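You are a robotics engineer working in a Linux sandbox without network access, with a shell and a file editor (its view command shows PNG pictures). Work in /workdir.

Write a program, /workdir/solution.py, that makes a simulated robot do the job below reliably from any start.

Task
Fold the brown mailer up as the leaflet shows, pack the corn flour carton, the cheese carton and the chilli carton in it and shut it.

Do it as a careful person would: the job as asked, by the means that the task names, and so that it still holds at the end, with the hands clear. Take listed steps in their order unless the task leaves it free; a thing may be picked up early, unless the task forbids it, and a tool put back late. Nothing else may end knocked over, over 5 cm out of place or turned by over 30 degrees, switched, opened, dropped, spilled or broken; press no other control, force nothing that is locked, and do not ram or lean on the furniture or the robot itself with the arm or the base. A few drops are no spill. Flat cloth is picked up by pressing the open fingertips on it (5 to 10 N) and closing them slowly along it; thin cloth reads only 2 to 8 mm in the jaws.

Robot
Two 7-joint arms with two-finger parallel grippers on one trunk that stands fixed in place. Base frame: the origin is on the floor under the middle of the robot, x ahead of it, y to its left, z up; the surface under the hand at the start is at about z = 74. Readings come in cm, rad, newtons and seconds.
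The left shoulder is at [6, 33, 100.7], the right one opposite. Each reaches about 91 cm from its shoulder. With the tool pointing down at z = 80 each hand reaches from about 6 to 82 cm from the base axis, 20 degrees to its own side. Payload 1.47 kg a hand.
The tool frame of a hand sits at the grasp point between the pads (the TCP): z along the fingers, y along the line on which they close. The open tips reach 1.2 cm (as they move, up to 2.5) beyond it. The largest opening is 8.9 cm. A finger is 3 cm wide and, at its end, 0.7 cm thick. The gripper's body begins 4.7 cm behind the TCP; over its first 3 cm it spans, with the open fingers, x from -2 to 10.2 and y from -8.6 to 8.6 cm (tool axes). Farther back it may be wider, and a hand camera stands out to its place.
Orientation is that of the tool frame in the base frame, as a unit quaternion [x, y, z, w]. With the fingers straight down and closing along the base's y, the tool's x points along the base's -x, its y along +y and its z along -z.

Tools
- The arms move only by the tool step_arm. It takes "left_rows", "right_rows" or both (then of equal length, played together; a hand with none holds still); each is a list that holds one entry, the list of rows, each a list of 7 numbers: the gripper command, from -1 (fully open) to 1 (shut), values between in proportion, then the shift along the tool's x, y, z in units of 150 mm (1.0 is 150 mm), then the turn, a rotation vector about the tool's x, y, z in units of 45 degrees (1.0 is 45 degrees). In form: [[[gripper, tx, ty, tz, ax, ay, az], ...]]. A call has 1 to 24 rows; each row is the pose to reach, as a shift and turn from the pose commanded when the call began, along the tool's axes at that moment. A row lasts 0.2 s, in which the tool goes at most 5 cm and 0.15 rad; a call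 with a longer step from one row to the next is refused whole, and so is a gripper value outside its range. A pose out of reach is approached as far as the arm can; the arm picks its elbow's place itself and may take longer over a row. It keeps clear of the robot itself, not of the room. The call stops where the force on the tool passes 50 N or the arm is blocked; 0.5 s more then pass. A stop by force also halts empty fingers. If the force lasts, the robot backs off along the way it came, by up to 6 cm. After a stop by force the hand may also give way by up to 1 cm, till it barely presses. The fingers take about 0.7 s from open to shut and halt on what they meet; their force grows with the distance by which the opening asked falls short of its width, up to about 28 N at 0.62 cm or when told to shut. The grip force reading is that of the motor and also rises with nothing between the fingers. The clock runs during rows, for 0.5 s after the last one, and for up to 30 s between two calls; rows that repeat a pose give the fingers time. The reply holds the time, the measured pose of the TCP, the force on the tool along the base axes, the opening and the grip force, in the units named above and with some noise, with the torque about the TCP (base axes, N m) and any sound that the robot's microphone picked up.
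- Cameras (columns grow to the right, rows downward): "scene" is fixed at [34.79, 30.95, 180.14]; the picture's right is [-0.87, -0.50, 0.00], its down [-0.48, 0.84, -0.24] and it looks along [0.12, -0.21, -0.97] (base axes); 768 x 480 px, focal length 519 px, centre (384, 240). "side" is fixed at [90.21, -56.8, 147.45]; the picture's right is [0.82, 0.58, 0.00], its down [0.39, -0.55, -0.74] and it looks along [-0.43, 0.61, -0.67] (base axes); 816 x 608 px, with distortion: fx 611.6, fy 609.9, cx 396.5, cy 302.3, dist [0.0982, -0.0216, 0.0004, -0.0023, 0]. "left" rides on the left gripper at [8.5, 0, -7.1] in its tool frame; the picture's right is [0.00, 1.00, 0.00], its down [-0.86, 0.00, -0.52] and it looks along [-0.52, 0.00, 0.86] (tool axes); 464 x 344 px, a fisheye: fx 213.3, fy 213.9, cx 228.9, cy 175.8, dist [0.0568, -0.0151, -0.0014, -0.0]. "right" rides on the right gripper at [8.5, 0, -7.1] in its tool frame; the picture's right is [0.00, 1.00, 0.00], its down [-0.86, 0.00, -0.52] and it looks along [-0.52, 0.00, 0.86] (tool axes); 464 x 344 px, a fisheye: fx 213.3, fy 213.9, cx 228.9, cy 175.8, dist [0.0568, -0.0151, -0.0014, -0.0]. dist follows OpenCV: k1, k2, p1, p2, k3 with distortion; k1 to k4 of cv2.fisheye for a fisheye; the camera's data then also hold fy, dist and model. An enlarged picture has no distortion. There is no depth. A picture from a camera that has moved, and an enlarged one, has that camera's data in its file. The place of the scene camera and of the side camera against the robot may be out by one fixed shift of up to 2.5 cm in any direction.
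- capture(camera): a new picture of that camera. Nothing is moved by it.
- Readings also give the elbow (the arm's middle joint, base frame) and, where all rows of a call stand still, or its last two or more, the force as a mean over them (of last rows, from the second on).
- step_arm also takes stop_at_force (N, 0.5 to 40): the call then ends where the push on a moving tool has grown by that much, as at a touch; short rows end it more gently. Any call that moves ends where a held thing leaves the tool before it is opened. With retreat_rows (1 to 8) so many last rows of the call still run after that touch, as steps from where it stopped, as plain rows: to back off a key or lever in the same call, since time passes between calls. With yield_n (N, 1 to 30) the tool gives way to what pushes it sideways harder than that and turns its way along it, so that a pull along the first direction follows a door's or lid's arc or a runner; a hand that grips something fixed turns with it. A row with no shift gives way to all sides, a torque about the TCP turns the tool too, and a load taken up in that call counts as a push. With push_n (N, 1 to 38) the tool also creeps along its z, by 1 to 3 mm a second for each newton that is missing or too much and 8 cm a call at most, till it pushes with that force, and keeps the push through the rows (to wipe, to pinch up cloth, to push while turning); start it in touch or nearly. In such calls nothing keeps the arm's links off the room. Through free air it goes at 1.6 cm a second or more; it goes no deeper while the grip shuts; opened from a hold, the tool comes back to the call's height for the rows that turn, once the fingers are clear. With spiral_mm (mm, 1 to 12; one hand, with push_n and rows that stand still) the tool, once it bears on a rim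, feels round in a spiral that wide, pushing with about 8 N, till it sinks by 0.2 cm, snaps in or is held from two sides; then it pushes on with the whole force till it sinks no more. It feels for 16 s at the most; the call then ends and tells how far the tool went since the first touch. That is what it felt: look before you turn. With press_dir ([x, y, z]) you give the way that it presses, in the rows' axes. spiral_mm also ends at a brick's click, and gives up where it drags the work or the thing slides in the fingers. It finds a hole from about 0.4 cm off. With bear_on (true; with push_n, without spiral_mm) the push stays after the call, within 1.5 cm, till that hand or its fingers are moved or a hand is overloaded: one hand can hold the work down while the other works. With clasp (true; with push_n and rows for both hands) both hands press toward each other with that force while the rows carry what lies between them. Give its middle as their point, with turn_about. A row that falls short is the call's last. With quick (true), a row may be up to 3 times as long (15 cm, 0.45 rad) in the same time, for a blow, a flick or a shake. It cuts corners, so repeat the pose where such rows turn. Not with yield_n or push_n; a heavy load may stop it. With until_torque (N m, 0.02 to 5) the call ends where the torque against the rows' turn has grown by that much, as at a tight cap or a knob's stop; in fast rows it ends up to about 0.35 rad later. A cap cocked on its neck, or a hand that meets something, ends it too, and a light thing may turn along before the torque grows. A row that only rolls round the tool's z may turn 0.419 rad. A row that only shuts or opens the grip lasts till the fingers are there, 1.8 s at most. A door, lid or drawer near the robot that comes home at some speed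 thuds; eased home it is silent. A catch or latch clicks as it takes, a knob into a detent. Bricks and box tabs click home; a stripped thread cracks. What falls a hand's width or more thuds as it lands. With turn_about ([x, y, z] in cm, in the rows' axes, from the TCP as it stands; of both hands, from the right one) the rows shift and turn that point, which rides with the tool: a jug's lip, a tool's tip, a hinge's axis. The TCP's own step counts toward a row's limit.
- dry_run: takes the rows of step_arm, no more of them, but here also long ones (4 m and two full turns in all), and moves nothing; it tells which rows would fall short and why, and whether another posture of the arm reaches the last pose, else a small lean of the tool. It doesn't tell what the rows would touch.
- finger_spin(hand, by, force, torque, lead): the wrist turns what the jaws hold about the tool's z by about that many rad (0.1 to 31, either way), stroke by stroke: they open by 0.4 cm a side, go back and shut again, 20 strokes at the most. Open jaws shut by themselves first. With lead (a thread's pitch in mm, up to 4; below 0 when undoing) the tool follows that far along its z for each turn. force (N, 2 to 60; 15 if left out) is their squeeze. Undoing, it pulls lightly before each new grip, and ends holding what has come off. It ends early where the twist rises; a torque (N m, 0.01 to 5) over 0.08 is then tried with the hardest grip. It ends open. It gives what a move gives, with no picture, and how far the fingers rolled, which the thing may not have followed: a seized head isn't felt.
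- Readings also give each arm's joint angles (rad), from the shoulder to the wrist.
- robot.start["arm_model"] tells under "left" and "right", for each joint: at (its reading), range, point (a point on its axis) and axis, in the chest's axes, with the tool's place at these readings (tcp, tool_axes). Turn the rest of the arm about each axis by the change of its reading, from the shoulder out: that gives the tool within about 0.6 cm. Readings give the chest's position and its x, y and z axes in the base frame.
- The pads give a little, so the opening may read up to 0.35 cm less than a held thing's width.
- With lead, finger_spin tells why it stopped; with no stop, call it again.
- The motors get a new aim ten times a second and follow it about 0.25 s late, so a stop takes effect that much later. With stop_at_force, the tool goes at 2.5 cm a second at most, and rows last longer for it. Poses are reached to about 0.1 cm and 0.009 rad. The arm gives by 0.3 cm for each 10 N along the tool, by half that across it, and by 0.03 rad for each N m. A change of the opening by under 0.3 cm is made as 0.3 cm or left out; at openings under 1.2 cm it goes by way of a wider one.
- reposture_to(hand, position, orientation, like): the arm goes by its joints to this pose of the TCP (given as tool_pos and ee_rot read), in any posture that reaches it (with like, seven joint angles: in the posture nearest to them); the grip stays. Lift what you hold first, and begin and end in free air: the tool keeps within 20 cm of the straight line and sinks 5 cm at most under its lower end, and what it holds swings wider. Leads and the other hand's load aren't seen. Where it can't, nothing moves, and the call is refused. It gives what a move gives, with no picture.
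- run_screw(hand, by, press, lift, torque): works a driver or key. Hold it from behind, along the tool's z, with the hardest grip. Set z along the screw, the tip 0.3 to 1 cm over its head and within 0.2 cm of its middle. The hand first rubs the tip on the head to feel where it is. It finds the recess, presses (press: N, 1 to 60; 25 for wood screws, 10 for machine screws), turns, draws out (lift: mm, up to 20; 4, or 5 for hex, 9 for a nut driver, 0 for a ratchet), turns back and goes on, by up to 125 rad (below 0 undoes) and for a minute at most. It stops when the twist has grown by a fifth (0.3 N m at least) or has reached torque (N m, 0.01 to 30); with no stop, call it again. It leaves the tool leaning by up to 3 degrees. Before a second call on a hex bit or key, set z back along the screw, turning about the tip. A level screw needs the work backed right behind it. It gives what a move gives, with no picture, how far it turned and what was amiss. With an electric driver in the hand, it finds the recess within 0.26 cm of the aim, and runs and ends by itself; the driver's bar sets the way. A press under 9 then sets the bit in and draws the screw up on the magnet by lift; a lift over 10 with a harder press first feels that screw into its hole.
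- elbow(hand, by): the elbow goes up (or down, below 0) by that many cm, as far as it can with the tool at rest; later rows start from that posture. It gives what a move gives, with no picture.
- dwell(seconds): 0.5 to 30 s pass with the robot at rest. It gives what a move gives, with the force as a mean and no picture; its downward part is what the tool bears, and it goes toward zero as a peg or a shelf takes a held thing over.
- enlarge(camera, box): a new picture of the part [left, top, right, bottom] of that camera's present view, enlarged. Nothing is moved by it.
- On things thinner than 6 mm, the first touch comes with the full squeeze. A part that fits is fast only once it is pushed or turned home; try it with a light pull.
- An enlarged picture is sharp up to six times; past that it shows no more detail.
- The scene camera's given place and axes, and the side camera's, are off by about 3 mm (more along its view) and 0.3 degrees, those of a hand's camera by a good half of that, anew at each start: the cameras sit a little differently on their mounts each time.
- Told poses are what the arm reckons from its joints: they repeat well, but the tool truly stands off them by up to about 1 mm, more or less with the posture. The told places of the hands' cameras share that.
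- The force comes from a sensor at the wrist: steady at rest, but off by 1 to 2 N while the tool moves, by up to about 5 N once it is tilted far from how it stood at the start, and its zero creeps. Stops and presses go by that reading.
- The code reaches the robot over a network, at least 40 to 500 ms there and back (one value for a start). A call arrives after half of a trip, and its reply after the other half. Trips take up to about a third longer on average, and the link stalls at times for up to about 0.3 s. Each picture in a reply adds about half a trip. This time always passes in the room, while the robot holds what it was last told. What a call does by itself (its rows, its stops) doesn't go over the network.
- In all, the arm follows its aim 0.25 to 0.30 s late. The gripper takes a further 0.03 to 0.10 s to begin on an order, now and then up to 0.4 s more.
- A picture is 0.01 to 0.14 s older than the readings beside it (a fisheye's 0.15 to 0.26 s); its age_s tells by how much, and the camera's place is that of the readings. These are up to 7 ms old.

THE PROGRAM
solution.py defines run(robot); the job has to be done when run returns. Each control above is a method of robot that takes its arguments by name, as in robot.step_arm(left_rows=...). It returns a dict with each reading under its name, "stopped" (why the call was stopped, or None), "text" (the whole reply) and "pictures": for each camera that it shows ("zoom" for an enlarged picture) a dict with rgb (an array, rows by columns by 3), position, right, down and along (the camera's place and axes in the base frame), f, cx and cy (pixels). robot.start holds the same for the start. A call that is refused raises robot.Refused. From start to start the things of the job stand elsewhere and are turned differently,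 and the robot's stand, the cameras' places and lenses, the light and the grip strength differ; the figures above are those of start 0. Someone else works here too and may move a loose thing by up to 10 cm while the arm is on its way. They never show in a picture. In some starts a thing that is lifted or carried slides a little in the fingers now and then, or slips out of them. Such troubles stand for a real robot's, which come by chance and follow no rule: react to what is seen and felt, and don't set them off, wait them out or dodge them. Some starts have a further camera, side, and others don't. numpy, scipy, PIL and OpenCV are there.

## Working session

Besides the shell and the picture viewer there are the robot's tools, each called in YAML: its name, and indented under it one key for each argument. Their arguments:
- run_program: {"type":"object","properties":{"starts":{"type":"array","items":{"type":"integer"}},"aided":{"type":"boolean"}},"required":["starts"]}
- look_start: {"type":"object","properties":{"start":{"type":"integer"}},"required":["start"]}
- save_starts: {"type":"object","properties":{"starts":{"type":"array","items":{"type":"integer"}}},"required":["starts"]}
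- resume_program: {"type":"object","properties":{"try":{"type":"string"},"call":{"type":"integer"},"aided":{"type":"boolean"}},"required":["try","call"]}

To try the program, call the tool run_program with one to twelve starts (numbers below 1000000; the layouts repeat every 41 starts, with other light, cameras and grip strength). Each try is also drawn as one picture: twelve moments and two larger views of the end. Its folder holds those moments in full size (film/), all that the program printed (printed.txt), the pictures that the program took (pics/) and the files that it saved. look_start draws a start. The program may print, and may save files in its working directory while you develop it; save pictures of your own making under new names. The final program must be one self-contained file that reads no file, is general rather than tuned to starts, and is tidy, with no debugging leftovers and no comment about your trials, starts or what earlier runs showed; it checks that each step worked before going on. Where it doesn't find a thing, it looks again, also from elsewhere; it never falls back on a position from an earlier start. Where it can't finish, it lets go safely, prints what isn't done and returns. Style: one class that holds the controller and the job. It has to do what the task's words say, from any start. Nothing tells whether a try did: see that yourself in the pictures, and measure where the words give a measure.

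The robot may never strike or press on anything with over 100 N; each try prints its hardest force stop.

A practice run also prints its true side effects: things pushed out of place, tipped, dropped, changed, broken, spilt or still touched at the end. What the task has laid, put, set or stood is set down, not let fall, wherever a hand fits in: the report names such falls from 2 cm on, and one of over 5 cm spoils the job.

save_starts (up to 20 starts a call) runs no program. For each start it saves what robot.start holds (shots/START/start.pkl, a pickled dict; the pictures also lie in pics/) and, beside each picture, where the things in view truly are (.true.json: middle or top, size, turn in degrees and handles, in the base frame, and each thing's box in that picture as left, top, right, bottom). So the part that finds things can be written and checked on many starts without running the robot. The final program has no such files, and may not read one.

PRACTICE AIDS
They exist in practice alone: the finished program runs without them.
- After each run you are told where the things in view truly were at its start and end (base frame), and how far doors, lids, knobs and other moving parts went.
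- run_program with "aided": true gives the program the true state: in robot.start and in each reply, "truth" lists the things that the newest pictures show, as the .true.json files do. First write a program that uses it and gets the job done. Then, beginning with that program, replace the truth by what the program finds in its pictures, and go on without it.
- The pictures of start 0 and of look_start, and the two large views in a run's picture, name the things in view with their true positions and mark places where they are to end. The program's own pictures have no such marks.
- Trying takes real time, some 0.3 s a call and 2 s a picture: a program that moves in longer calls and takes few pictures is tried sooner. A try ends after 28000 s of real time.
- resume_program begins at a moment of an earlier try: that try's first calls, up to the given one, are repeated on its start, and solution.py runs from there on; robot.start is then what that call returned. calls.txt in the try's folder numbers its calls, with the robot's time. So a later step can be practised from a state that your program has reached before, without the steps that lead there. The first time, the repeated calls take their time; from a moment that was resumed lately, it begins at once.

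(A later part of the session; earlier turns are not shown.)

run_program:
  starts: [37,38,39,40]

```text
start 37: the program ran to its end; ended at 746 s after 371 calls; force stops 0; side effects: none; picture: runs/102_start37/film.png
truly, at the start (base frame, cm): brown mailer middle [45.6, 1.9, 74.1], turned -93.0 degrees; corn flour carton middle [53.4, 30.9, 75.0], turned -159.0 degrees; brown mailer inside top [46.0, 1.9, 74.3], turned -93.0 degrees; cheese carton middle [39.7, -37.8, 74.9], turned -43.0 degrees; chilli carton middle [30.9, -22.0, 74.9], turned 14.0 degrees; brown mailer right inner wall middle [44.5, -19.3, 74.1], turned to 0.0 degrees (shut 90.0, open 0.0); brown mailer right wall top middle [44.7, -15.7, 74.1], turned to 0.0 degrees (shut 90.0, open 0.0); brown mailer right outer wall middle [44.9, -12.2, 74.1], turned to 0.0 degrees (shut 90.0, open 0.0); brown mailer right back ear middle [54.4, -11.9, 74.1], turned to 0.0 degrees (shut 90.0, open 0.0); brown mailer left outer wall middle [46.4, 16.0, 74.1], turned to 0.0 degrees (shut 90.0, open 0.0); brown mailer left wall top middle [46.6, 19.6, 74.1], turned to 0.0 degrees (shut 90.0, open 0.0); brown mailer left front ear middle [36.8, 15.8, 74.1], turned to -0.0 degrees (shut 90.0, open 0.0); brown mailer left inner wall middle [46.8, 23.1, 74.1], turned to 0.0 degrees (shut 90.0, open 0.0); brown mailer left back ear middle [55.9, 14.8, 74.1], turned to 0.0 degrees (shut 90.0, open 0.0); brown mailer right lid wing middle [64.2, -11.2, 74.1], turned to 0.0 degrees (shut 90.0, open 0.0); brown mailer right front ear middle [35.4, -10.9, 74.1], turned to -0.0 degrees (shut 90.0, open 0.0)
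truly, at the end (base frame, cm): brown mailer middle [46.0, -3.3, 74.1], turned -88.0 degrees; corn flour carton middle [46.6, 2.9, 75.3], turned 179.0 degrees; brown mailer inside top [46.4, -3.3, 74.3], turned -88.0 degrees; cheese carton middle [46.4, -9.9, 75.2], turned 2.0 degrees; chilli carton middle [46.4, -3.3, 75.2], turned 2.0 degrees; brown mailer right wall top middle [46.4, -13.8, 80.7], turned to 89.1 degrees (shut 90.0, open 0.0); brown mailer left wall top middle [45.5, 7.2, 80.7], turned to 90.2 degrees (shut 90.0, open 0.0); brown mailer right outer wall middle [46.4, -14.1, 77.4], turned to 89.6 degrees (shut 90.0, open 0.0); brown mailer left outer wall middle [45.5, 7.6, 77.4], turned to 89.6 degrees (shut 90.0, open 0.0); brown mailer right lid wing middle [46.3, -13.0, 78.0], turned to 89.1 degrees (shut 90.0, open 0.0); brown mailer right front ear middle [42.8, -13.9, 77.3], turned to 89.6 degrees (shut 90.0, open 0.0); brown mailer left lid wing middle [45.6, 6.5, 78.0], turned to 89.1 degrees (shut 90.0, open 0.0); brown mailer left front ear middle [42.0, 7.1, 77.3], turned to 89.6 degrees (shut 90.0, open 0.0); brown mailer right inner wall middle [46.3, -13.4, 77.5], turned to 90.2 degrees (shut 90.0, open 0.0); brown mailer left inner wall middle [45.6, 6.9, 77.4], turned to 89.2 degrees (shut 90.0, open 0.0); brown mailer right back ear middle [49.8, -13.6, 77.2], turned to 89.6 degrees (shut 90.0, open 0.0)
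truly, parts that move: brown mailer right inner wall turns from 90 (shut) to 0 (open) degrees: 0 at the start, -0.1 to 108.9 on the way, 90.2 at the end; brown mailer right wall top turns from 90 (shut) to 0 (open) degrees: 0 at the start, 0 to 92.4 on the way, 89.1 at the end; brown mailer right outer wall turns from 90 (shut) to 0 (open) degrees: 0 at the start, 0 to 96.7 on the way, 89.6 at the end; brown mailer right back ear turns from 90 (shut) to 0 (open) degrees: 0 at the start, -4.7 to 154.8 on the way, 89.6 at the end; brown mailer left outer wall turns from 90 (shut) to 0 (open) degrees: 0 at the start, 0 to 90.4 on the way, 89.6 at the end; brown mailer left wall top turns from 90 (shut) to 0 (open) degrees: 0 at the start, -0.2 to 99.3 on the way, 90.2 at the end; brown mailer left front ear turns from 90 (shut) to 0 (open) degrees: -0 at the start, -6.4 to 165.7 on the way, 89.6 at the end; brown mailer left inner wall turns from 90 (shut) to 0 (open) degrees: 0 at the start, 0 to 108.9 on the way, 89.2 at the end
The mailer is folded, packed and shut.

start 38: the program ran to its end; ended at 774 s after 341 calls; force stops 0; side effects: none; picture: runs/102_start38/film.png
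truly, at the start (base frame, cm): brown mailer middle [43.5, -12.9, 74.1], turned -97.0 degrees; corn flour carton middle [38.7, 26.1, 75.0], turned -66.0 degrees; brown mailer inside top [43.9, -12.9, 74.3], turned -97.0 degrees; cheese carton middle [46.2, -50.2, 74.9], turned -16.0 degrees; chilli carton middle [58.6, -39.4, 74.9], turned -46.0 degrees; brown mailer left outer wall middle [45.2, 1.1, 74.1], turned to 0.0 degrees (shut 90.0, open 0.0); brown mailer left wall top middle [45.7, 4.7, 74.1], turned to 0.0 degrees (shut 90.0, open 0.0); brown mailer right inner wall middle [40.9, -33.9, 74.1], turned to 0.0 degrees (shut 90.0, open 0.0); brown mailer left back ear middle [54.6, -0.8, 74.1], turned to 0.0 degrees (shut 90.0, open 0.0); brown mailer left inner wall middle [46.1, 8.2, 74.1], turned to 0.0 degrees (shut 90.0, open 0.0); brown mailer left front ear middle [35.7, 1.6, 74.1], turned to -0.0 degrees (shut 90.0, open 0.0); brown mailer right wall top middle [41.3, -30.4, 74.1], turned to 0.0 degrees (shut 90.0, open 0.0); brown mailer back wall middle [53.1, -14.1, 74.1], turned to -0.0 degrees (shut 90.0, open 0.0); brown mailer front wall middle [34.0, -11.7, 74.1], turned to 0.0 degrees (shut 90.0, open 0.0); brown mailer right outer wall middle [41.8, -26.9, 74.1], turned to 0.0 degrees (shut 90.0, open 0.0); brown mailer left lid wing middle [64.1, -3.2, 74.1], turned to 0.0 degrees (shut 90.0, open 0.0)
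truly, at the end (base frame, cm): brown mailer middle [46.5, -3.7, 74.1], turned -87.0 degrees; corn flour carton middle [46.2, 2.7, 75.3], turned -179.0 degrees; brown mailer inside top [46.9, -3.7, 74.3], turned -87.0 degrees; cheese carton middle [46.9, -10.3, 75.2], turned 3.0 degrees; chilli carton middle [46.9, -4.1, 75.2], turned 2.0 degrees; brown mailer left wall top middle [46.0, 6.8, 80.6], turned to 92.3 degrees (shut 90.0, open 0.0); brown mailer right wall top middle [46.9, -14.2, 80.7], turned to 88.0 degrees (shut 90.0, open 0.0); brown mailer left outer wall middle [46.0, 7.1, 77.4], turned to 89.6 degrees (shut 90.0, open 0.0); brown mailer right outer wall middle [47.0, -14.6, 77.4], turned to 89.6 degrees (shut 90.0, open 0.0); brown mailer left front ear middle [42.4, 6.6, 77.3], turned to 89.6 degrees (shut 90.0, open 0.0); brown mailer left lid wing middle [46.0, 6.0, 78.0], turned to 89.1 degrees (shut 90.0, open 0.0); brown mailer right front ear middle [43.4, -14.4, 77.3], turned to 89.6 degrees (shut 90.0, open 0.0); brown mailer right lid wing middle [46.9, -13.5, 78.0], turned to 89.1 degrees (shut 90.0, open 0.0); brown mailer left inner wall middle [46.0, 6.4, 77.4], turned to 87.1 degrees (shut 90.0, open 0.0); brown mailer right inner wall middle [46.9, -13.9, 77.5], turned to 91.3 degrees (shut 90.0, open 0.0); brown mailer left back ear middle [49.4, 6.9, 77.2], turned to 89.6 degrees (shut 90.0, open 0.0)
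truly, parts that move: brown mailer left outer wall turns from 90 (shut) to 0 (open) degrees: 0 at the start, 0 to 90.5 on the way, 89.6 at the end; brown mailer left wall top turns from 90 (shut) to 0 (open) degrees: 0 at the start, -0.1 to 99.1 on the way, 92.3 at the end; brown mailer right inner wall turns from 90 (shut) to 0 (open) degrees: 0 at the start, -0.1 to 109.3 on the way, 91.3 at the end; brown mailer left back ear turns from 90 (shut) to 0 (open) degrees: 0 at the start, -5.3 to 162.3 on the way, 89.6 at the end; brown mailer left inner wall turns from 90 (shut) to 0 (open) degrees: 0 at the start, 0 to 108.5 on the way, 87.1 at the end; brown mailer left front ear turns from 90 (shut) to 0 (open) degrees: -0 at the start, -4.5 to 171.3 on the way, 89.6 at the end; brown mailer right wall top turns from 90 (shut) to 0 (open) degrees: 0 at the start, 0 to 95.2 on the way, 88 at the end; brown mailer back wall turns from 90 (shut) to 0 (open) degrees: -0 at the start, -0 to 138.1 on the way, 91.2 at the end
The mailer is folded, packed and shut.

start 39: the program ran to its end; ended at 807 s after 358 calls; force stops 0; side effects: none; picture: runs/102_start39/film.png
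truly, at the start (base frame, cm): brown mailer middle [48.2, -4.4, 74.1], turned -111.0 degrees; corn flour carton middle [66.4, 23.1, 75.0], turned -39.0 degrees; brown mailer inside top [48.5, -4.5, 74.3], turned -111.0 degrees; cheese carton middle [50.9, -36.4, 74.9], turned 16.0 degrees; chilli carton middle [41.4, -46.5, 74.9], turned -50.0 degrees; brown mailer left front ear middle [44.0, 11.5, 74.1], turned to -0.0 degrees (shut 90.0, open 0.0); brown mailer left outer wall middle [53.1, 8.8, 74.1], turned to 0.0 degrees (shut 90.0, open 0.0); brown mailer left wall top middle [54.4, 12.2, 74.1], turned to 0.0 degrees (shut 90.0, open 0.0); brown mailer left inner wall middle [55.6, 15.5, 74.1], turned to 0.0 degrees (shut 90.0, open 0.0); brown mailer front wall middle [39.1, -1.0, 74.1], turned to 0.0 degrees (shut 90.0, open 0.0); brown mailer left back ear middle [61.8, 4.8, 74.1], turned to 0.0 degrees (shut 90.0, open 0.0); brown mailer right inner wall middle [40.7, -24.2, 74.1], turned to 0.0 degrees (shut 90.0, open 0.0); brown mailer back wall middle [57.2, -7.8, 74.1], turned to -0.0 degrees (shut 90.0, open 0.0); brown mailer right wall top middle [41.9, -20.9, 74.1], turned to 0.0 degrees (shut 90.0, open 0.0); brown mailer right back ear middle [52.4, -20.2, 74.1], turned to 0.0 degrees (shut 90.0, open 0.0); brown mailer right outer wall middle [43.2, -17.6, 74.1], turned to 0.0 degrees (shut 90.0, open 0.0)
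truly, at the end (base frame, cm): brown mailer middle [47.8, -3.6, 74.1], turned -89.0 degrees; corn flour carton middle [47.8, 2.8, 75.3], turned 179.0 degrees; brown mailer inside top [48.2, -3.6, 74.3], turned -89.0 degrees; cheese carton middle [48.2, -10.2, 75.2], turned -173.0 degrees; chilli carton middle [48.1, -4.1, 75.2], turned 0.0 degrees; brown mailer right wall top middle [47.9, -14.2, 80.7], turned to 88.6 degrees (shut 90.0, open 0.0); brown mailer left wall top middle [47.6, 6.9, 80.7], turned to 90.2 degrees (shut 90.0, open 0.0); brown mailer right outer wall middle [47.9, -14.5, 77.4], turned to 89.6 degrees (shut 90.0, open 0.0); brown mailer left outer wall middle [47.6, 7.2, 77.4], turned to 89.6 degrees (shut 90.0, open 0.0); brown mailer right front ear middle [44.4, -14.2, 77.3], turned to 89.6 degrees (shut 90.0, open 0.0); brown mailer right lid wing middle [47.9, -13.4, 78.0], turned to 89.1 degrees (shut 90.0, open 0.0); brown mailer left lid wing middle [47.7, 6.1, 78.0], turned to 89.1 degrees (shut 90.0, open 0.0); brown mailer left front ear middle [44.1, 6.8, 77.3], turned to 89.6 degrees (shut 90.0, open 0.0); brown mailer right inner wall middle [47.9, -13.8, 77.5], turned to 90.7 degrees (shut 90.0, open 0.0); brown mailer left inner wall middle [47.7, 6.5, 77.4], turned to 89.2 degrees (shut 90.0, open 0.0); brown mailer right back ear middle [51.4, -14.1, 77.2], turned to 89.6 degrees (shut 90.0, open 0.0)
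truly, parts that move: brown mailer left front ear turns from 90 (shut) to 0 (open) degrees: -0 at the start, -6.9 to 166.2 on the way, 89.6 at the end; brown mailer left outer wall turns from 90 (shut) to 0 (open) degrees: 0 at the start, -0.1 to 90.8 on the way, 89.6 at the end; brown mailer left wall top turns from 90 (shut) to 0 (open) degrees: 0 at the start, -0.1 to 99.4 on the way, 90.2 at the end; brown mailer left inner wall turns from 90 (shut) to 0 (open) degrees: 0 at the start, 0 to 108.8 on the way, 89.2 at the end; brown mailer front wall turns from 90 (shut) to 0 (open) degrees: 0 at the start, 0 to 137.4 on the way, 89.2 at the end; brown mailer left back ear turns from 90 (shut) to 0 (open) degrees: 0 at the start, -4.6 to 164.1 on the way, 89.6 at the end; brown mailer right inner wall turns from 90 (shut) to 0 (open) degrees: 0 at the start, -0.1 to 109.3 on the way, 90.7 at the end; brown mailer back wall turns from 90 (shut) to 0 (open) degrees: -0 at the start, -0 to 137.3 on the way, 91.2 at the end
The mailer is folded, packed and shut.

start 40: the program ran to its end; ended at 857 s after 409 calls; force stops 0; side effects: none; picture: runs/102_start40/film.png
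truly, at the start (base frame, cm): brown mailer middle [46.8, 2.3, 74.1], turned -80.0 degrees; corn flour carton middle [62.2, 27.0, 75.0], turned 122.0 degrees; brown mailer inside top [47.2, 2.4, 74.3], turned -80.0 degrees; cheese carton middle [63.4, -28.4, 74.9], turned -90.0 degrees; chilli carton middle [49.5, -43.1, 74.9], turned -67.0 degrees; brown mailer left outer wall middle [44.4, 16.2, 74.1], turned to 0.0 degrees (shut 90.0, open 0.0); brown mailer left wall top middle [43.9, 19.7, 74.1], turned to 0.0 degrees (shut 90.0, open 0.0); brown mailer left inner wall middle [43.3, 23.2, 74.1], turned to 0.0 degrees (shut 90.0, open 0.0); brown mailer left front ear middle [35.2, 13.9, 74.1], turned to -0.0 degrees (shut 90.0, open 0.0); brown mailer left back ear middle [54.0, 17.0, 74.1], turned to 0.0 degrees (shut 90.0, open 0.0); brown mailer right front ear middle [39.6, -12.5, 74.1], turned to -0.0 degrees (shut 90.0, open 0.0); brown mailer right inner wall middle [50.3, -18.6, 74.1], turned to 0.0 degrees (shut 90.0, open 0.0); brown mailer right wall top middle [49.7, -15.2, 74.1], turned to 0.0 degrees (shut 90.0, open 0.0); brown mailer front wall middle [37.3, 0.7, 74.1], turned to 0.0 degrees (shut 90.0, open 0.0); brown mailer right outer wall middle [49.1, -11.6, 74.1], turned to 0.0 degrees (shut 90.0, open 0.0); brown mailer back wall middle [56.3, 3.9, 74.1], turned to -0.0 degrees (shut 90.0, open 0.0)
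truly, at the end (base frame, cm): brown mailer middle [47.0, -2.5, 74.1], turned -90.0 degrees; corn flour carton middle [47.5, 3.8, 75.3], turned -1.0 degrees; brown mailer inside top [47.4, -2.5, 74.3], turned -90.0 degrees; cheese carton middle [47.1, -9.1, 75.2], turned 1.0 degrees; chilli carton middle [47.0, -2.6, 75.2], turned 1.0 degrees; brown mailer right wall top middle [47.0, -13.0, 80.7], turned to 87.0 degrees (shut 90.0, open 0.0); brown mailer left wall top middle [46.9, 8.0, 80.6], turned to 91.0 degrees (shut 90.0, open 0.0); brown mailer right outer wall middle [47.0, -13.3, 77.4], turned to 89.6 degrees (shut 90.0, open 0.0); brown mailer left outer wall middle [46.9, 8.4, 77.4], turned to 89.6 degrees (shut 90.0, open 0.0); brown mailer right lid wing middle [47.0, -12.2, 78.0], turned to 89.1 degrees (shut 90.0, open 0.0); brown mailer left lid wing middle [46.9, 7.3, 78.0], turned to 89.1 degrees (shut 90.0, open 0.0); brown mailer right inner wall middle [47.0, -12.6, 77.5], turned to 92.4 degrees (shut 90.0, open 0.0); brown mailer right front ear middle [43.5, -13.0, 77.3], turned to 89.6 degrees (shut 90.0, open 0.0); brown mailer left inner wall middle [46.9, 7.7, 77.4], turned to 88.4 degrees (shut 90.0, open 0.0); brown mailer left front ear middle [43.3, 8.0, 77.3], turned to 89.6 degrees (shut 90.0, open 0.0); brown mailer right back ear middle [50.5, -13.0, 77.2], turned to 89.6 degrees (shut 90.0, open 0.0)
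truly, parts that move: brown mailer left outer wall turns from 90 (shut) to 0 (open) degrees: 0 at the start, 0 to 90.4 on the way, 89.6 at the end; brown mailer left wall top turns from 90 (shut) to 0 (open) degrees: 0 at the start, -0.1 to 99.3 on the way, 91 at the end; brown mailer left inner wall turns from 90 (shut) to 0 (open) degrees: 0 at the start, 0 to 109.2 on the way, 88.4 at the end; brown mailer left front ear turns from 90 (shut) to 0 (open) degrees: -0 at the start, -1.3 to 172 on the way, 89.6 at the end; brown mailer left back ear turns from 90 (shut) to 0 (open) degrees: 0 at the start, -4.7 to 162.8 on the way, 89.6 at the end; brown mailer right front ear turns from 90 (shut) to 0 (open) degrees: -0 at the start, -1.3 to 163.8 on the way, 89.6 at the end; brown mailer right inner wall turns from 90 (shut) to 0 (open) degrees: 0 at the start, -0.1 to 110.3 on the way, 92.4 at the end; brown mailer right wall top turns from 90 (shut) to 0 (open) degrees: 0 at the start, -0.1 to 90.7 on the way, 87 at the end
The mailer is folded, packed and shut.
```

run_program:
  starts: [62,63,65,42,45,50,59]

```text
start 62: the program ran to its end; ended at 848 s after 372 calls; force stops 0; side effects: none; picture: runs/103_start62/film.png
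truly, at the start (base frame, cm): brown mailer middle [43.4, 8.5, 74.1], turned -95.0 degrees; corn flour carton middle [53.0, 48.7, 75.0], turned -103.0 degrees; brown mailer inside top [43.8, 8.4, 74.3], turned -95.0 degrees; cheese carton middle [41.3, -23.8, 74.9], turned 79.0 degrees; chilli carton middle [58.2, -18.0, 74.9], turned -39.0 degrees; brown mailer right inner wall middle [41.4, -12.6, 74.1], turned to 0.0 degrees (shut 90.0, open 0.0); brown mailer right wall top middle [41.7, -9.1, 74.1], turned to 0.0 degrees (shut 90.0, open 0.0); brown mailer right outer wall middle [42.1, -5.6, 74.1], turned to 0.0 degrees (shut 90.0, open 0.0); brown mailer right back ear middle [51.6, -5.7, 74.1], turned to 0.0 degrees (shut 90.0, open 0.0); brown mailer right front ear middle [32.7, -3.9, 74.1], turned to -0.0 degrees (shut 90.0, open 0.0); brown mailer left outer wall middle [44.7, 22.5, 74.1], turned to 0.0 degrees (shut 90.0, open 0.0); brown mailer left wall top middle [45.1, 26.1, 74.1], turned to 0.0 degrees (shut 90.0, open 0.0); brown mailer left front ear middle [35.2, 22.7, 74.1], turned to -0.0 degrees (shut 90.0, open 0.0); brown mailer left inner wall middle [45.4, 29.6, 74.1], turned to 0.0 degrees (shut 90.0, open 0.0); brown mailer right lid wing middle [61.4, -5.4, 74.1], turned to 0.0 degrees (shut 90.0, open 0.0); brown mailer left back ear middle [54.2, 20.9, 74.1], turned to 0.0 degrees (shut 90.0, open 0.0)
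truly, at the end (base frame, cm): brown mailer middle [45.3, -3.7, 74.1], turned -89.0 degrees; corn flour carton middle [45.5, 2.6, 75.3], turned 179.0 degrees; brown mailer inside top [45.7, -3.7, 74.3], turned -89.0 degrees; cheese carton middle [45.2, -10.2, 75.2], turned -180.0 degrees; chilli carton middle [45.2, -4.1, 75.2], turned 0.0 degrees; brown mailer right wall top middle [45.5, -14.2, 80.7], turned to 88.8 degrees (shut 90.0, open 0.0); brown mailer left wall top middle [45.2, 6.9, 80.6], turned to 90.6 degrees (shut 90.0, open 0.0); brown mailer right outer wall middle [45.5, -14.5, 77.4], turned to 89.6 degrees (shut 90.0, open 0.0); brown mailer left outer wall middle [45.2, 7.2, 77.4], turned to 89.6 degrees (shut 90.0, open 0.0); brown mailer right lid wing middle [45.5, -13.4, 78.0], turned to 89.1 degrees (shut 90.0, open 0.0); brown mailer left front ear middle [41.6, 6.8, 77.3], turned to 89.6 degrees (shut 90.0, open 0.0); brown mailer right front ear middle [41.9, -14.2, 77.3], turned to 89.6 degrees (shut 90.0, open 0.0); brown mailer left lid wing middle [45.2, 6.1, 78.0], turned to 89.1 degrees (shut 90.0, open 0.0); brown mailer right inner wall middle [45.5, -13.8, 77.5], turned to 90.5 degrees (shut 90.0, open 0.0); brown mailer left inner wall middle [45.2, 6.5, 77.4], turned to 88.7 degrees (shut 90.0, open 0.0); brown mailer right back ear middle [49.0, -14.1, 77.2], turned to 89.6 degrees (shut 90.0, open 0.0)
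truly, parts that move: brown mailer right inner wall turns from 90 (shut) to 0 (open) degrees: 0 at the start, -0.1 to 109.9 on the way, 90.5 at the end; brown mailer right wall top turns from 90 (shut) to 0 (open) degrees: 0 at the start, 0 to 94.6 on the way, 88.8 at the end; brown mailer right outer wall turns from 90 (shut) to 0 (open) degrees: 0 at the start, 0 to 96 on the way, 89.6 at the end; brown mailer right back ear turns from 90 (shut) to 0 (open) degrees: 0 at the start, -4.4 to 157.9 on the way, 89.6 at the end; brown mailer right front ear turns from 90 (shut) to 0 (open) degrees: -0 at the start, -5.1 to 163.3 on the way, 89.6 at the end; brown mailer left outer wall turns from 90 (shut) to 0 (open) degrees: 0 at the start, 0 to 91.1 on the way, 89.6 at the end; brown mailer left wall top turns from 90 (shut) to 0 (open) degrees: 0 at the start, -0.1 to 99.2 on the way, 90.6 at the end; brown mailer left front ear turns from 90 (shut) to 0 (open) degrees: -0 at the start, -5.1 to 171.4 on the way, 89.6 at the end
The mailer is folded, packed and shut.

start 63: the program ran to its end; ended at 738 s after 356 calls; force stops 0; side effects: none; picture: runs/103_start63/film.png
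truly, at the start (base frame, cm): brown mailer middle [47.8, -0.3, 74.1], turned -108.0 degrees; corn flour carton middle [52.5, 39.2, 75.0], turned -171.0 degrees; brown mailer inside top [48.2, -0.5, 74.3], turned -108.0 degrees; cheese carton middle [41.1, -32.6, 74.9], turned -60.0 degrees; chilli carton middle [58.6, -37.4, 74.9], turned -129.0 degrees; brown mailer left front ear middle [43.0, 15.3, 74.1], turned to -0.0 degrees (shut 90.0, open 0.0); brown mailer left outer wall middle [52.2, 13.0, 74.1], turned to 0.0 degrees (shut 90.0, open 0.0); brown mailer right inner wall middle [41.1, -20.5, 74.1], turned to 0.0 degrees (shut 90.0, open 0.0); brown mailer left wall top middle [53.4, 16.4, 74.1], turned to 0.0 degrees (shut 90.0, open 0.0); brown mailer right wall top middle [42.3, -17.1, 74.1], turned to 0.0 degrees (shut 90.0, open 0.0); brown mailer front wall middle [38.7, 2.7, 74.1], turned to 0.0 degrees (shut 90.0, open 0.0); brown mailer right outer wall middle [43.4, -13.7, 74.1], turned to 0.0 degrees (shut 90.0, open 0.0); brown mailer left inner wall middle [54.5, 19.8, 74.1], turned to 0.0 degrees (shut 90.0, open 0.0); brown mailer right back ear middle [52.6, -16.0, 74.1], turned to 0.0 degrees (shut 90.0, open 0.0); brown mailer right front ear middle [34.6, -10.0, 74.1], turned to -0.0 degrees (shut 90.0, open 0.0); brown mailer left back ear middle [61.0, 9.4, 74.1], turned to 0.0 degrees (shut 90.0, open 0.0)
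truly, at the end (base frame, cm): brown mailer middle [42.4, -3.4, 74.1], turned -89.0 degrees; corn flour carton middle [41.2, 2.7, 75.3], turned -179.0 degrees; brown mailer inside top [42.8, -3.4, 74.3], turned -89.0 degrees; cheese carton middle [42.8, -10.0, 75.2], turned 2.0 degrees; chilli carton middle [43.0, -3.8, 75.2], turned 1.0 degrees; brown mailer right wall top middle [42.6, -13.9, 80.7], turned to 88.9 degrees (shut 90.0, open 0.0); brown mailer left wall top middle [42.1, 7.1, 80.7], turned to 90.3 degrees (shut 90.0, open 0.0); brown mailer right lid wing middle [42.2, -13.1, 79.0], turned to 88.9 degrees (shut 90.0, open 0.0); brown mailer left lid wing middle [41.8, 6.3, 79.0], turned to 88.9 degrees (shut 90.0, open 0.0); brown mailer right outer wall middle [42.6, -14.2, 77.4], turned to 89.6 degrees (shut 90.0, open 0.0); brown mailer left outer wall middle [42.1, 7.5, 77.4], turned to 89.6 degrees (shut 90.0, open 0.0); brown mailer right inner wall middle [42.6, -13.5, 77.5], turned to 90.5 degrees (shut 90.0, open 0.0); brown mailer right front ear middle [39.0, -14.0, 77.3], turned to 89.6 degrees (shut 90.0, open 0.0); brown mailer left inner wall middle [42.1, 6.7, 77.4], turned to 89.1 degrees (shut 90.0, open 0.0); brown mailer left back ear middle [45.6, 7.2, 77.2], turned to 89.6 degrees (shut 90.0, open 0.0); brown mailer right back ear middle [46.0, -13.8, 77.2], turned to 89.6 degrees (shut 90.0, open 0.0)
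truly, parts that move: brown mailer left front ear turns from 90 (shut) to 0 (open) degrees: -0 at the start, -5.8 to 172 on the way, 89.6 at the end; brown mailer left outer wall turns from 90 (shut) to 0 (open) degrees: 0 at the start, 0 to 91.2 on the way, 89.6 at the end; brown mailer right inner wall turns from 90 (shut) to 0 (open) degrees: 0 at the start, -0.1 to 109.1 on the way, 90.5 at the end; brown mailer left wall top turns from 90 (shut) to 0 (open) degrees: 0 at the start, -0.2 to 99.3 on the way, 90.3 at the end; brown mailer right wall top turns from 90 (shut) to 0 (open) degrees: 0 at the start, -0.1 to 98.6 on the way, 88.9 at the end; brown mailer front wall turns from 90 (shut) to 0 (open) degrees: 0 at the start, 0 to 136.8 on the way, 89.2 at the end; brown mailer right outer wall turns from 90 (shut) to 0 (open) degrees: 0 at the start, 0 to 96.8 on the way, 89.6 at the end; brown mailer left inner wall turns from 90 (shut) to 0 (open) degrees: 0 at the start, 0 to 108.4 on the way, 89.1 at the end
Gave up: the lid does not stay shut. Not done: shutting the lid.

start 65: the program ran to its end; ended at 818 s after 362 calls; force stops 0; side effects: none; picture: runs/103_start65/film.png
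truly, at the start (base frame, cm): brown mailer middle [54.9, -4.5, 74.1], turned -96.0 degrees; corn flour carton middle [45.6, 33.0, 75.0], turned -75.0 degrees; brown mailer inside top [55.3, -4.6, 74.3], turned -96.0 degrees; cheese carton middle [55.3, -41.3, 74.9], turned -52.0 degrees; chilli carton middle [80.2, -45.6, 74.9], turned -161.0 degrees; brown mailer left outer wall middle [56.5, 9.5, 74.1], turned to 0.0 degrees (shut 90.0, open 0.0); brown mailer left front ear middle [46.9, 9.8, 74.1], turned to -0.0 degrees (shut 90.0, open 0.0); brown mailer left wall top middle [56.9, 13.1, 74.1], turned to 0.0 degrees (shut 90.0, open 0.0); brown mailer left inner wall middle [57.3, 16.6, 74.1], turned to 0.0 degrees (shut 90.0, open 0.0); brown mailer left back ear middle [65.9, 7.7, 74.1], turned to 0.0 degrees (shut 90.0, open 0.0); brown mailer front wall middle [45.4, -3.5, 74.1], turned to 0.0 degrees (shut 90.0, open 0.0); brown mailer back wall middle [64.5, -5.6, 74.1], turned to -0.0 degrees (shut 90.0, open 0.0); brown mailer right front ear middle [44.0, -16.8, 74.1], turned to -0.0 degrees (shut 90.0, open 0.0); brown mailer right inner wall middle [52.6, -25.6, 74.1], turned to 0.0 degrees (shut 90.0, open 0.0); brown mailer right wall top middle [53.0, -22.1, 74.1], turned to 0.0 degrees (shut 90.0, open 0.0); brown mailer left lid wing middle [75.4, 5.4, 74.1], turned to 0.0 degrees (shut 90.0, open 0.0)
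truly, at the end (base frame, cm): brown mailer middle [51.0, -3.8, 74.1], turned -90.0 degrees; corn flour carton middle [51.8, 2.5, 75.3], turned 173.0 degrees; brown mailer inside top [51.4, -3.9, 74.3], turned -90.0 degrees; cheese carton middle [50.9, -10.7, 75.2], turned 0.0 degrees; chilli carton middle [50.6, -4.3, 75.2], turned 180.0 degrees; brown mailer left wall top middle [51.1, 6.7, 80.6], turned to 90.5 degrees (shut 90.0, open 0.0); brown mailer right wall top middle [50.9, -14.4, 80.7], turned to 87.5 degrees (shut 90.0, open 0.0); brown mailer left outer wall middle [51.1, 7.0, 77.4], turned to 89.6 degrees (shut 90.0, open 0.0); brown mailer right outer wall middle [50.9, -14.7, 77.4], turned to 89.6 degrees (shut 90.0, open 0.0); brown mailer left front ear middle [47.5, 6.7, 77.3], turned to 89.6 degrees (shut 90.0, open 0.0); brown mailer left lid wing middle [51.1, 5.8, 78.0], turned to 90.5 degrees (shut 90.0, open 0.0); brown mailer right front ear middle [47.3, -14.3, 77.3], turned to 89.6 degrees (shut 90.0, open 0.0); brown mailer right lid wing middle [50.9, -13.6, 78.0], turned to 89.1 degrees (shut 90.0, open 0.0); brown mailer left inner wall middle [51.1, 6.3, 77.4], turned to 88.8 degrees (shut 90.0, open 0.0); brown mailer right inner wall middle [50.9, -14.0, 77.5], turned to 91.8 degrees (shut 90.0, open 0.0); brown mailer left back ear middle [54.5, 6.6, 77.2], turned to 89.6 degrees (shut 90.0, open 0.0)
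truly, parts that move: brown mailer left outer wall turns from 90 (shut) to 0 (open) degrees: 0 at the start, 0 to 91.3 on the way, 89.6 at the end; brown mailer left front ear turns from 90 (shut) to 0 (open) degrees: -0 at the start, -0.1 to 172 on the way, 89.6 at the end; brown mailer left wall top turns from 90 (shut) to 0 (open) degrees: 0 at the start, -0.1 to 99.2 on the way, 90.5 at the end; brown mailer left inner wall turns from 90 (shut) to 0 (open) degrees: 0 at the start, 0 to 109 on the way, 88.8 at the end; brown mailer left back ear turns from 90 (shut) to 0 (open) degrees: 0 at the start, -4.6 to 163.1 on the way, 89.6 at the end; brown mailer front wall turns from 90 (shut) to 0 (open) degrees: 0 at the start, 0 to 132.4 on the way, 89.2 at the end; brown mailer back wall turns from 90 (shut) to 0 (open) degrees: -0 at the start, -0 to 137.7 on the way, 91.2 at the end; brown mailer right front ear turns from 90 (shut) to 0 (open) degrees: -0 at the start, -0.1 to 162.7 on the way, 89.6 at the end
The mailer is folded, packed and shut.

start 42: the program ran to its end; ended at 784 s after 378 calls; force stops 0; side effects: none; picture: runs/103_start42/film.png
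truly, at the start (base frame, cm): brown mailer middle [37.4, 3.9, 74.1], turned -63.0 degrees; corn flour carton middle [51.4, 34.2, 75.0], turned -164.0 degrees; brown mailer inside top [37.8, 4.1, 74.3], turned -63.0 degrees; cheese carton middle [41.0, -23.9, 74.9], turned 165.0 degrees; chilli carton middle [30.5, -31.6, 74.9], turned 166.0 degrees; brown mailer left back ear middle [39.7, 20.2, 74.1], turned to 0.0 degrees (shut 90.0, open 0.0); brown mailer back wall middle [46.0, 8.4, 74.1], turned to -0.0 degrees (shut 90.0, open 0.0); brown mailer left lid wing middle [48.9, 23.6, 74.1], turned to 0.0 degrees (shut 90.0, open 0.0); brown mailer right inner wall middle [47.2, -14.9, 74.1], turned to 0.0 degrees (shut 90.0, open 0.0); brown mailer right wall top middle [45.6, -11.8, 74.1], turned to 0.0 degrees (shut 90.0, open 0.0); brown mailer right front ear middle [35.1, -12.3, 74.1], turned to -0.0 degrees (shut 90.0, open 0.0); brown mailer lid middle [54.4, 12.8, 74.1], turned to -0.0 degrees (shut 90.0, open 0.0); brown mailer left outer wall middle [30.9, 16.5, 74.1], turned to 0.0 degrees (shut 90.0, open 0.0); brown mailer right outer wall middle [43.9, -8.6, 74.1], turned to 0.0 degrees (shut 90.0, open 0.0); brown mailer left wall top middle [29.3, 19.7, 74.1], turned to 0.0 degrees (shut 90.0, open 0.0); brown mailer left inner wall middle [27.7, 22.8, 74.1], turned to 0.0 degrees (shut 90.0, open 0.0)
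truly, at the end (base frame, cm): brown mailer middle [43.2, -3.5, 74.1], turned -87.0 degrees; corn flour carton middle [42.8, 2.4, 75.3], turned -178.0 degrees; brown mailer inside top [43.6, -3.5, 74.3], turned -87.0 degrees; cheese carton middle [43.6, -10.4, 75.2], turned -176.0 degrees; chilli carton middle [43.2, -4.3, 75.2], turned -177.0 degrees; brown mailer left wall top middle [42.6, 7.0, 80.6], turned to 91.4 degrees (shut 90.0, open 0.0); brown mailer right wall top middle [43.7, -14.0, 80.7], turned to 89.3 degrees (shut 90.0, open 0.0); brown mailer left outer wall middle [42.6, 7.3, 77.4], turned to 89.6 degrees (shut 90.0, open 0.0); brown mailer left front ear middle [39.0, 6.8, 77.3], turned to 89.6 degrees (shut 90.0, open 0.0); brown mailer left lid wing middle [42.6, 6.2, 78.0], turned to 89.6 degrees (shut 90.0, open 0.0); brown mailer right outer wall middle [43.7, -14.4, 77.4], turned to 89.6 degrees (shut 90.0, open 0.0); brown mailer right front ear middle [40.2, -14.2, 77.3], turned to 89.6 degrees (shut 90.0, open 0.0); brown mailer left inner wall middle [42.6, 6.6, 77.4], turned to 87.9 degrees (shut 90.0, open 0.0); brown mailer right lid wing middle [43.7, -13.3, 78.0], turned to 89.1 degrees (shut 90.0, open 0.0); brown mailer right inner wall middle [43.7, -13.7, 77.5], turned to 90.0 degrees (shut 90.0, open 0.0); brown mailer left back ear middle [46.1, 7.2, 77.2], turned to 89.6 degrees (shut 90.0, open 0.0)
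truly, parts that move: brown mailer left back ear turns from 90 (shut) to 0 (open) degrees: 0 at the start, -4.9 to 167.2 on the way, 89.6 at the end; brown mailer back wall turns from 90 (shut) to 0 (open) degrees: -0 at the start, -0 to 137.7 on the way, 91.2 at the end; brown mailer left lid wing turns from 90 (shut) to 0 (open) degrees: 0 at the start, -0.7 to 169.9 on the way, 89.6 at the end; brown mailer right inner wall turns from 90 (shut) to 0 (open) degrees: 0 at the start, -0.1 to 110.4 on the way, 90 at the end; brown mailer right wall top turns from 90 (shut) to 0 (open) degrees: 0 at the start, 0 to 98.7 on the way, 89.3 at the end; brown mailer right front ear turns from 90 (shut) to 0 (open) degrees: -0 at the start, -3.1 to 165.8 on the way, 89.6 at the end; brown mailer lid turns from 90 (shut) to 0 (open) degrees: -0 at the start, -19.3 to 91 on the way, 91 at the end; brown mailer left outer wall turns from 90 (shut) to 0 (open) degrees: 0 at the start, 0 to 92.6 on the way, 89.6 at the end
The mailer is folded, packed and shut.

start 45: the program ran to its end; ended at 608 s after 287 calls; force stops 1, the hardest at 50 N; side effects: tb flour was dropped, not set down; corn flour carton was let fall 6 cm into its place; picture: runs/103_start45/film.png
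truly, at the start (base frame, cm): brown mailer middle [50.1, 6.3, 74.1], turned -76.0 degrees; corn flour carton middle [52.9, 39.4, 75.0], turned -48.0 degrees; brown mailer inside top [50.5, 6.4, 74.3], turned -76.0 degrees; cheese carton middle [46.7, -38.4, 74.9], turned 112.0 degrees; chilli carton middle [64.1, -35.6, 74.9], turned -41.0 degrees; brown mailer right inner wall middle [55.3, -14.3, 74.1], turned to 0.0 degrees (shut 90.0, open 0.0); brown mailer right front ear middle [44.1, -9.0, 74.1], turned to -0.0 degrees (shut 90.0, open 0.0); brown mailer right wall top middle [54.4, -10.9, 74.1], turned to 0.0 degrees (shut 90.0, open 0.0); brown mailer right outer wall middle [53.5, -7.4, 74.1], turned to 0.0 degrees (shut 90.0, open 0.0); brown mailer left front ear middle [37.6, 16.9, 74.1], turned to -0.0 degrees (shut 90.0, open 0.0); brown mailer front wall middle [40.8, 3.9, 74.1], turned to 0.0 degrees (shut 90.0, open 0.0); brown mailer left outer wall middle [46.7, 20.0, 74.1], turned to 0.0 degrees (shut 90.0, open 0.0); brown mailer left wall top middle [45.8, 23.4, 74.1], turned to 0.0 degrees (shut 90.0, open 0.0); brown mailer left inner wall middle [45.0, 26.9, 74.1], turned to 0.0 degrees (shut 90.0, open 0.0); brown mailer right back ear middle [62.6, -4.4, 74.1], turned to 0.0 degrees (shut 90.0, open 0.0); brown mailer left back ear middle [56.1, 21.6, 74.1], turned to 0.0 degrees (shut 90.0, open 0.0)
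truly, at the end (base frame, cm): brown mailer middle [47.9, -3.5, 74.1], turned -91.0 degrees; corn flour carton middle [48.7, 3.2, 75.3], turned 173.0 degrees; brown mailer inside top [48.3, -3.5, 74.3], turned -91.0 degrees; cheese carton middle [47.5, -16.8, 74.9], turned 179.0 degrees; chilli carton middle [64.6, -38.9, 74.9], turned -20.0 degrees; brown mailer right wall top middle [47.8, -14.0, 80.7], turned to 86.9 degrees (shut 90.0, open 0.0); brown mailer right outer wall middle [47.8, -14.3, 77.4], turned to 89.6 degrees (shut 90.0, open 0.0); brown mailer right front ear middle [44.2, -13.9, 77.3], turned to 89.6 degrees (shut 90.0, open 0.0); brown mailer right inner wall middle [47.8, -13.6, 77.5], turned to 92.5 degrees (shut 90.0, open 0.0); brown mailer right lid wing middle [54.3, -15.7, 87.0], turned to 1.2 degrees (shut 90.0, open 0.0); brown mailer right back ear middle [51.3, -14.1, 77.3], turned to 89.6 degrees (shut 90.0, open 0.0); brown mailer left lid wing middle [54.7, 8.5, 87.0], turned to -0.7 degrees (shut 90.0, open 0.0); brown mailer left wall top middle [48.1, 7.0, 80.6], turned to 92.0 degrees (shut 90.0, open 0.0); brown mailer left outer wall middle [48.1, 7.4, 77.4], turned to 89.6 degrees (shut 90.0, open 0.0); brown mailer left front ear middle [44.6, 7.1, 77.3], turned to 89.6 degrees (shut 90.0, open 0.0); brown mailer left inner wall middle [48.1, 6.6, 77.4], turned to 87.4 degrees (shut 90.0, open 0.0)
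truly, parts that move: brown mailer right inner wall turns from 90 (shut) to 0 (open) degrees: 0 at the start, 0 to 109.7 on the way, 92.5 at the end; brown mailer right front ear turns from 90 (shut) to 0 (open) degrees: -0 at the start, -0.3 to 165.7 on the way, 89.6 at the end; brown mailer right wall top turns from 90 (shut) to 0 (open) degrees: 0 at the start, -0.1 to 94.2 on the way, 86.9 at the end; brown mailer right outer wall turns from 90 (shut) to 0 (open) degrees: 0 at the start, 0 to 96.7 on the way, 89.6 at the end; brown mailer left front ear turns from 90 (shut) to 0 (open) degrees: -0 at the start, -0.3 to 172 on the way, 89.6 at the end; brown mailer front wall turns from 90 (shut) to 0 (open) degrees: 0 at the start, 0 to 132.6 on the way, 89.4 at the end; brown mailer left outer wall turns from 90 (shut) to 0 (open) degrees: 0 at the start, 0 to 90.5 on the way, 89.6 at the end; brown mailer left wall top turns from 90 (shut) to 0 (open) degrees: 0 at the start, -0.1 to 99.3 on the way, 92 at the end
Gave up: stopped in row 9 (left hand): the force on the tool passed its limit at 50 N (the readings are from after the stop); the commanded pose is now the measured one. Not done: packing the cheese, packing the chilli, folding the tuck and the wings, shutting the lid.

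start 50: the program ran to its end; ended at 821 s after 368 calls; force stops 0; side effects: none; picture: runs/103_start50/film.png
truly, at the start (base frame, cm): brown mailer middle [46.0, -2.4, 74.1], turned -70.0 degrees; corn flour carton middle [32.0, 27.5, 75.0], turned 108.0 degrees; brown mailer inside top [46.3, -2.2, 74.3], turned -70.0 degrees; cheese carton middle [36.6, -41.3, 74.9], turned 128.0 degrees; chilli carton middle [59.8, -36.6, 74.9], turned -162.0 degrees; brown mailer left outer wall middle [41.0, 10.8, 74.1], turned to 0.0 degrees (shut 90.0, open 0.0); brown mailer left wall top middle [39.8, 14.2, 74.1], turned to 0.0 degrees (shut 90.0, open 0.0); brown mailer left back ear middle [50.2, 13.5, 74.1], turned to 0.0 degrees (shut 90.0, open 0.0); brown mailer left inner wall middle [38.6, 17.5, 74.1], turned to 0.0 degrees (shut 90.0, open 0.0); brown mailer left front ear middle [32.4, 6.8, 74.1], turned to -0.0 degrees (shut 90.0, open 0.0); brown mailer left lid wing middle [59.8, 15.7, 74.1], turned to 0.0 degrees (shut 90.0, open 0.0); brown mailer back wall middle [55.0, 1.0, 74.1], turned to -0.0 degrees (shut 90.0, open 0.0); brown mailer right front ear middle [41.7, -18.2, 74.1], turned to -0.0 degrees (shut 90.0, open 0.0); brown mailer front wall middle [36.9, -5.7, 74.1], turned to 0.0 degrees (shut 90.0, open 0.0); brown mailer right inner wall middle [53.4, -22.3, 74.1], turned to 0.0 degrees (shut 90.0, open 0.0); brown mailer right wall top middle [52.1, -19.0, 74.1], turned to 0.0 degrees (shut 90.0, open 0.0)
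truly, at the end (base frame, cm): brown mailer middle [45.7, -3.1, 74.1], turned -87.0 degrees; corn flour carton middle [45.5, 3.2, 75.3], turned 2.0 degrees; brown mailer inside top [46.1, -3.1, 74.3], turned -87.0 degrees; cheese carton middle [46.4, -9.8, 75.2], turned -175.0 degrees; chilli carton middle [46.3, -3.3, 75.2], turned 3.0 degrees; brown mailer left wall top middle [45.2, 7.4, 80.6], turned to 90.5 degrees (shut 90.0, open 0.0); brown mailer right wall top middle [46.3, -13.6, 80.7], turned to 87.9 degrees (shut 90.0, open 0.0); brown mailer left outer wall middle [45.1, 7.7, 77.4], turned to 89.6 degrees (shut 90.0, open 0.0); brown mailer right outer wall middle [46.3, -13.9, 77.4], turned to 89.6 degrees (shut 90.0, open 0.0); brown mailer left front ear middle [41.6, 7.2, 77.3], turned to 89.6 degrees (shut 90.0, open 0.0); brown mailer left lid wing middle [45.2, 6.6, 78.0], turned to 89.1 degrees (shut 90.0, open 0.0); brown mailer right front ear middle [42.7, -13.8, 77.3], turned to 89.6 degrees (shut 90.0, open 0.0); brown mailer right lid wing middle [46.2, -12.8, 78.0], turned to 89.1 degrees (shut 90.0, open 0.0); brown mailer left inner wall middle [45.2, 7.0, 77.4], turned to 88.9 degrees (shut 90.0, open 0.0); brown mailer right inner wall middle [46.2, -13.2, 77.5], turned to 91.5 degrees (shut 90.0, open 0.0); brown mailer left back ear middle [48.6, 7.6, 77.2], turned to 89.6 degrees (shut 90.0, open 0.0)
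truly, parts that move: brown mailer left outer wall turns from 90 (shut) to 0 (open) degrees: 0 at the start, -0.1 to 90.9 on the way, 89.6 at the end; brown mailer left wall top turns from 90 (shut) to 0 (open) degrees: 0 at the start, -0.1 to 99.3 on the way, 90.5 at the end; brown mailer left back ear turns from 90 (shut) to 0 (open) degrees: 0 at the start, -5.2 to 162.5 on the way, 89.6 at the end; brown mailer left inner wall turns from 90 (shut) to 0 (open) degrees: 0 at the start, 0 to 108.1 on the way, 88.9 at the end; brown mailer left front ear turns from 90 (shut) to 0 (open) degrees: -0 at the start, -4.2 to 171.9 on the way, 89.6 at the end; brown mailer left lid wing turns from 90 (shut) to 0 (open) degrees: 0 at the start, -0.5 to 166.8 on the way, 89.1 at the end; brown mailer back wall turns from 90 (shut) to 0 (open) degrees: -0 at the start, -0 to 137.8 on the way, 91.2 at the end; brown mailer right front ear turns from 90 (shut) to 0 (open) degrees: -0 at the start, -4.2 to 163.2 on the way, 89.6 at the end
The mailer is folded, packed and shut.

start 59: the program ran to its end; ended at 904 s after 365 calls; force stops 0; side effects: none; picture: runs/103_start59/film.png
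truly, at the start (base frame, cm): brown mailer middle [56.8, -8.0, 74.1], turned -103.0 degrees; corn flour carton middle [66.6, 30.0, 75.0], turned -110.0 degrees; brown mailer inside top [57.2, -8.1, 74.3], turned -103.0 degrees; cheese carton middle [48.9, -44.7, 74.9], turned 32.0 degrees; chilli carton middle [65.8, -32.1, 74.9], turned -26.0 degrees; brown mailer right inner wall middle [52.2, -28.7, 74.1], turned to 0.0 degrees (shut 90.0, open 0.0); brown mailer left front ear middle [50.4, 7.2, 74.1], turned to -0.0 degrees (shut 90.0, open 0.0); brown mailer left outer wall middle [59.9, 5.8, 74.1], turned to 0.0 degrees (shut 90.0, open 0.0); brown mailer left wall top middle [60.7, 9.3, 74.1], turned to 0.0 degrees (shut 90.0, open 0.0); brown mailer right wall top middle [52.9, -25.2, 74.1], turned to 0.0 degrees (shut 90.0, open 0.0); brown mailer left inner wall middle [61.4, 12.7, 74.1], turned to 0.0 degrees (shut 90.0, open 0.0); brown mailer right outer wall middle [53.7, -21.7, 74.1], turned to 0.0 degrees (shut 90.0, open 0.0); brown mailer right front ear middle [44.6, -18.9, 74.1], turned to -0.0 degrees (shut 90.0, open 0.0); brown mailer front wall middle [47.4, -5.9, 74.1], turned to 0.0 degrees (shut 90.0, open 0.0); brown mailer left back ear middle [69.0, 3.0, 74.1], turned to 0.0 degrees (shut 90.0, open 0.0); brown mailer right back ear middle [63.2, -23.1, 74.1], turned to 0.0 degrees (shut 90.0, open 0.0)
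truly, at the end (base frame, cm): brown mailer middle [50.8, -3.4, 74.1], turned -91.0 degrees; corn flour carton middle [51.7, 2.9, 75.3], turned 174.0 degrees; brown mailer inside top [51.2, -3.4, 74.3], turned -91.0 degrees; cheese carton middle [50.7, -10.0, 75.2], turned -179.0 degrees; chilli carton middle [50.8, -3.9, 75.2], turned 0.0 degrees; brown mailer left wall top middle [51.0, 7.1, 80.6], turned to 90.5 degrees (shut 90.0, open 0.0); brown mailer right wall top middle [50.7, -13.9, 80.7], turned to 89.8 degrees (shut 90.0, open 0.0); brown mailer left outer wall middle [51.0, 7.5, 77.4], turned to 89.6 degrees (shut 90.0, open 0.0); brown mailer right outer wall middle [50.7, -14.2, 77.4], turned to 89.6 degrees (shut 90.0, open 0.0); brown mailer left front ear middle [47.4, 7.2, 77.3], turned to 89.6 degrees (shut 90.0, open 0.0); brown mailer left lid wing middle [51.0, 6.4, 78.0], turned to 89.1 degrees (shut 90.0, open 0.0); brown mailer right front ear middle [47.1, -13.8, 77.3], turned to 89.6 degrees (shut 90.0, open 0.0); brown mailer right lid wing middle [50.7, -13.1, 78.0], turned to 89.1 degrees (shut 90.0, open 0.0); brown mailer left inner wall middle [51.0, 6.8, 77.4], turned to 88.8 degrees (shut 90.0, open 0.0); brown mailer right inner wall middle [50.7, -13.5, 77.5], turned to 89.6 degrees (shut 90.0, open 0.0); brown mailer left back ear middle [54.4, 7.1, 77.2], turned to 89.6 degrees (shut 90.0, open 0.0)
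truly, parts that move: brown mailer right inner wall turns from 90 (shut) to 0 (open) degrees: 0 at the start, -0.1 to 108.5 on the way, 89.6 at the end; brown mailer left front ear turns from 90 (shut) to 0 (open) degrees: -0 at the start, -1.3 to 172 on the way, 89.6 at the end; brown mailer left outer wall turns from 90 (shut) to 0 (open) degrees: 0 at the start, 0 to 90.4 on the way, 89.6 at the end; brown mailer left wall top turns from 90 (shut) to 0 (open) degrees: 0 at the start, -0.1 to 99.2 on the way, 90.5 at the end; brown mailer right wall top turns from 90 (shut) to 0 (open) degrees: 0 at the start, 0 to 93.8 on the way, 89.8 at the end; brown mailer left inner wall turns from 90 (shut) to 0 (open) degrees: 0 at the start, 0 to 109 on the way, 88.8 at the end; brown mailer right outer wall turns from 90 (shut) to 0 (open) degrees: 0 at the start, 0 to 96.6 on the way, 89.6 at the end; brown mailer right front ear turns from 90 (shut) to 0 (open) degrees: -0 at the start, -1.3 to 166.1 on the way, 89.6 at the end
The mailer is folded, packed and shut.
```

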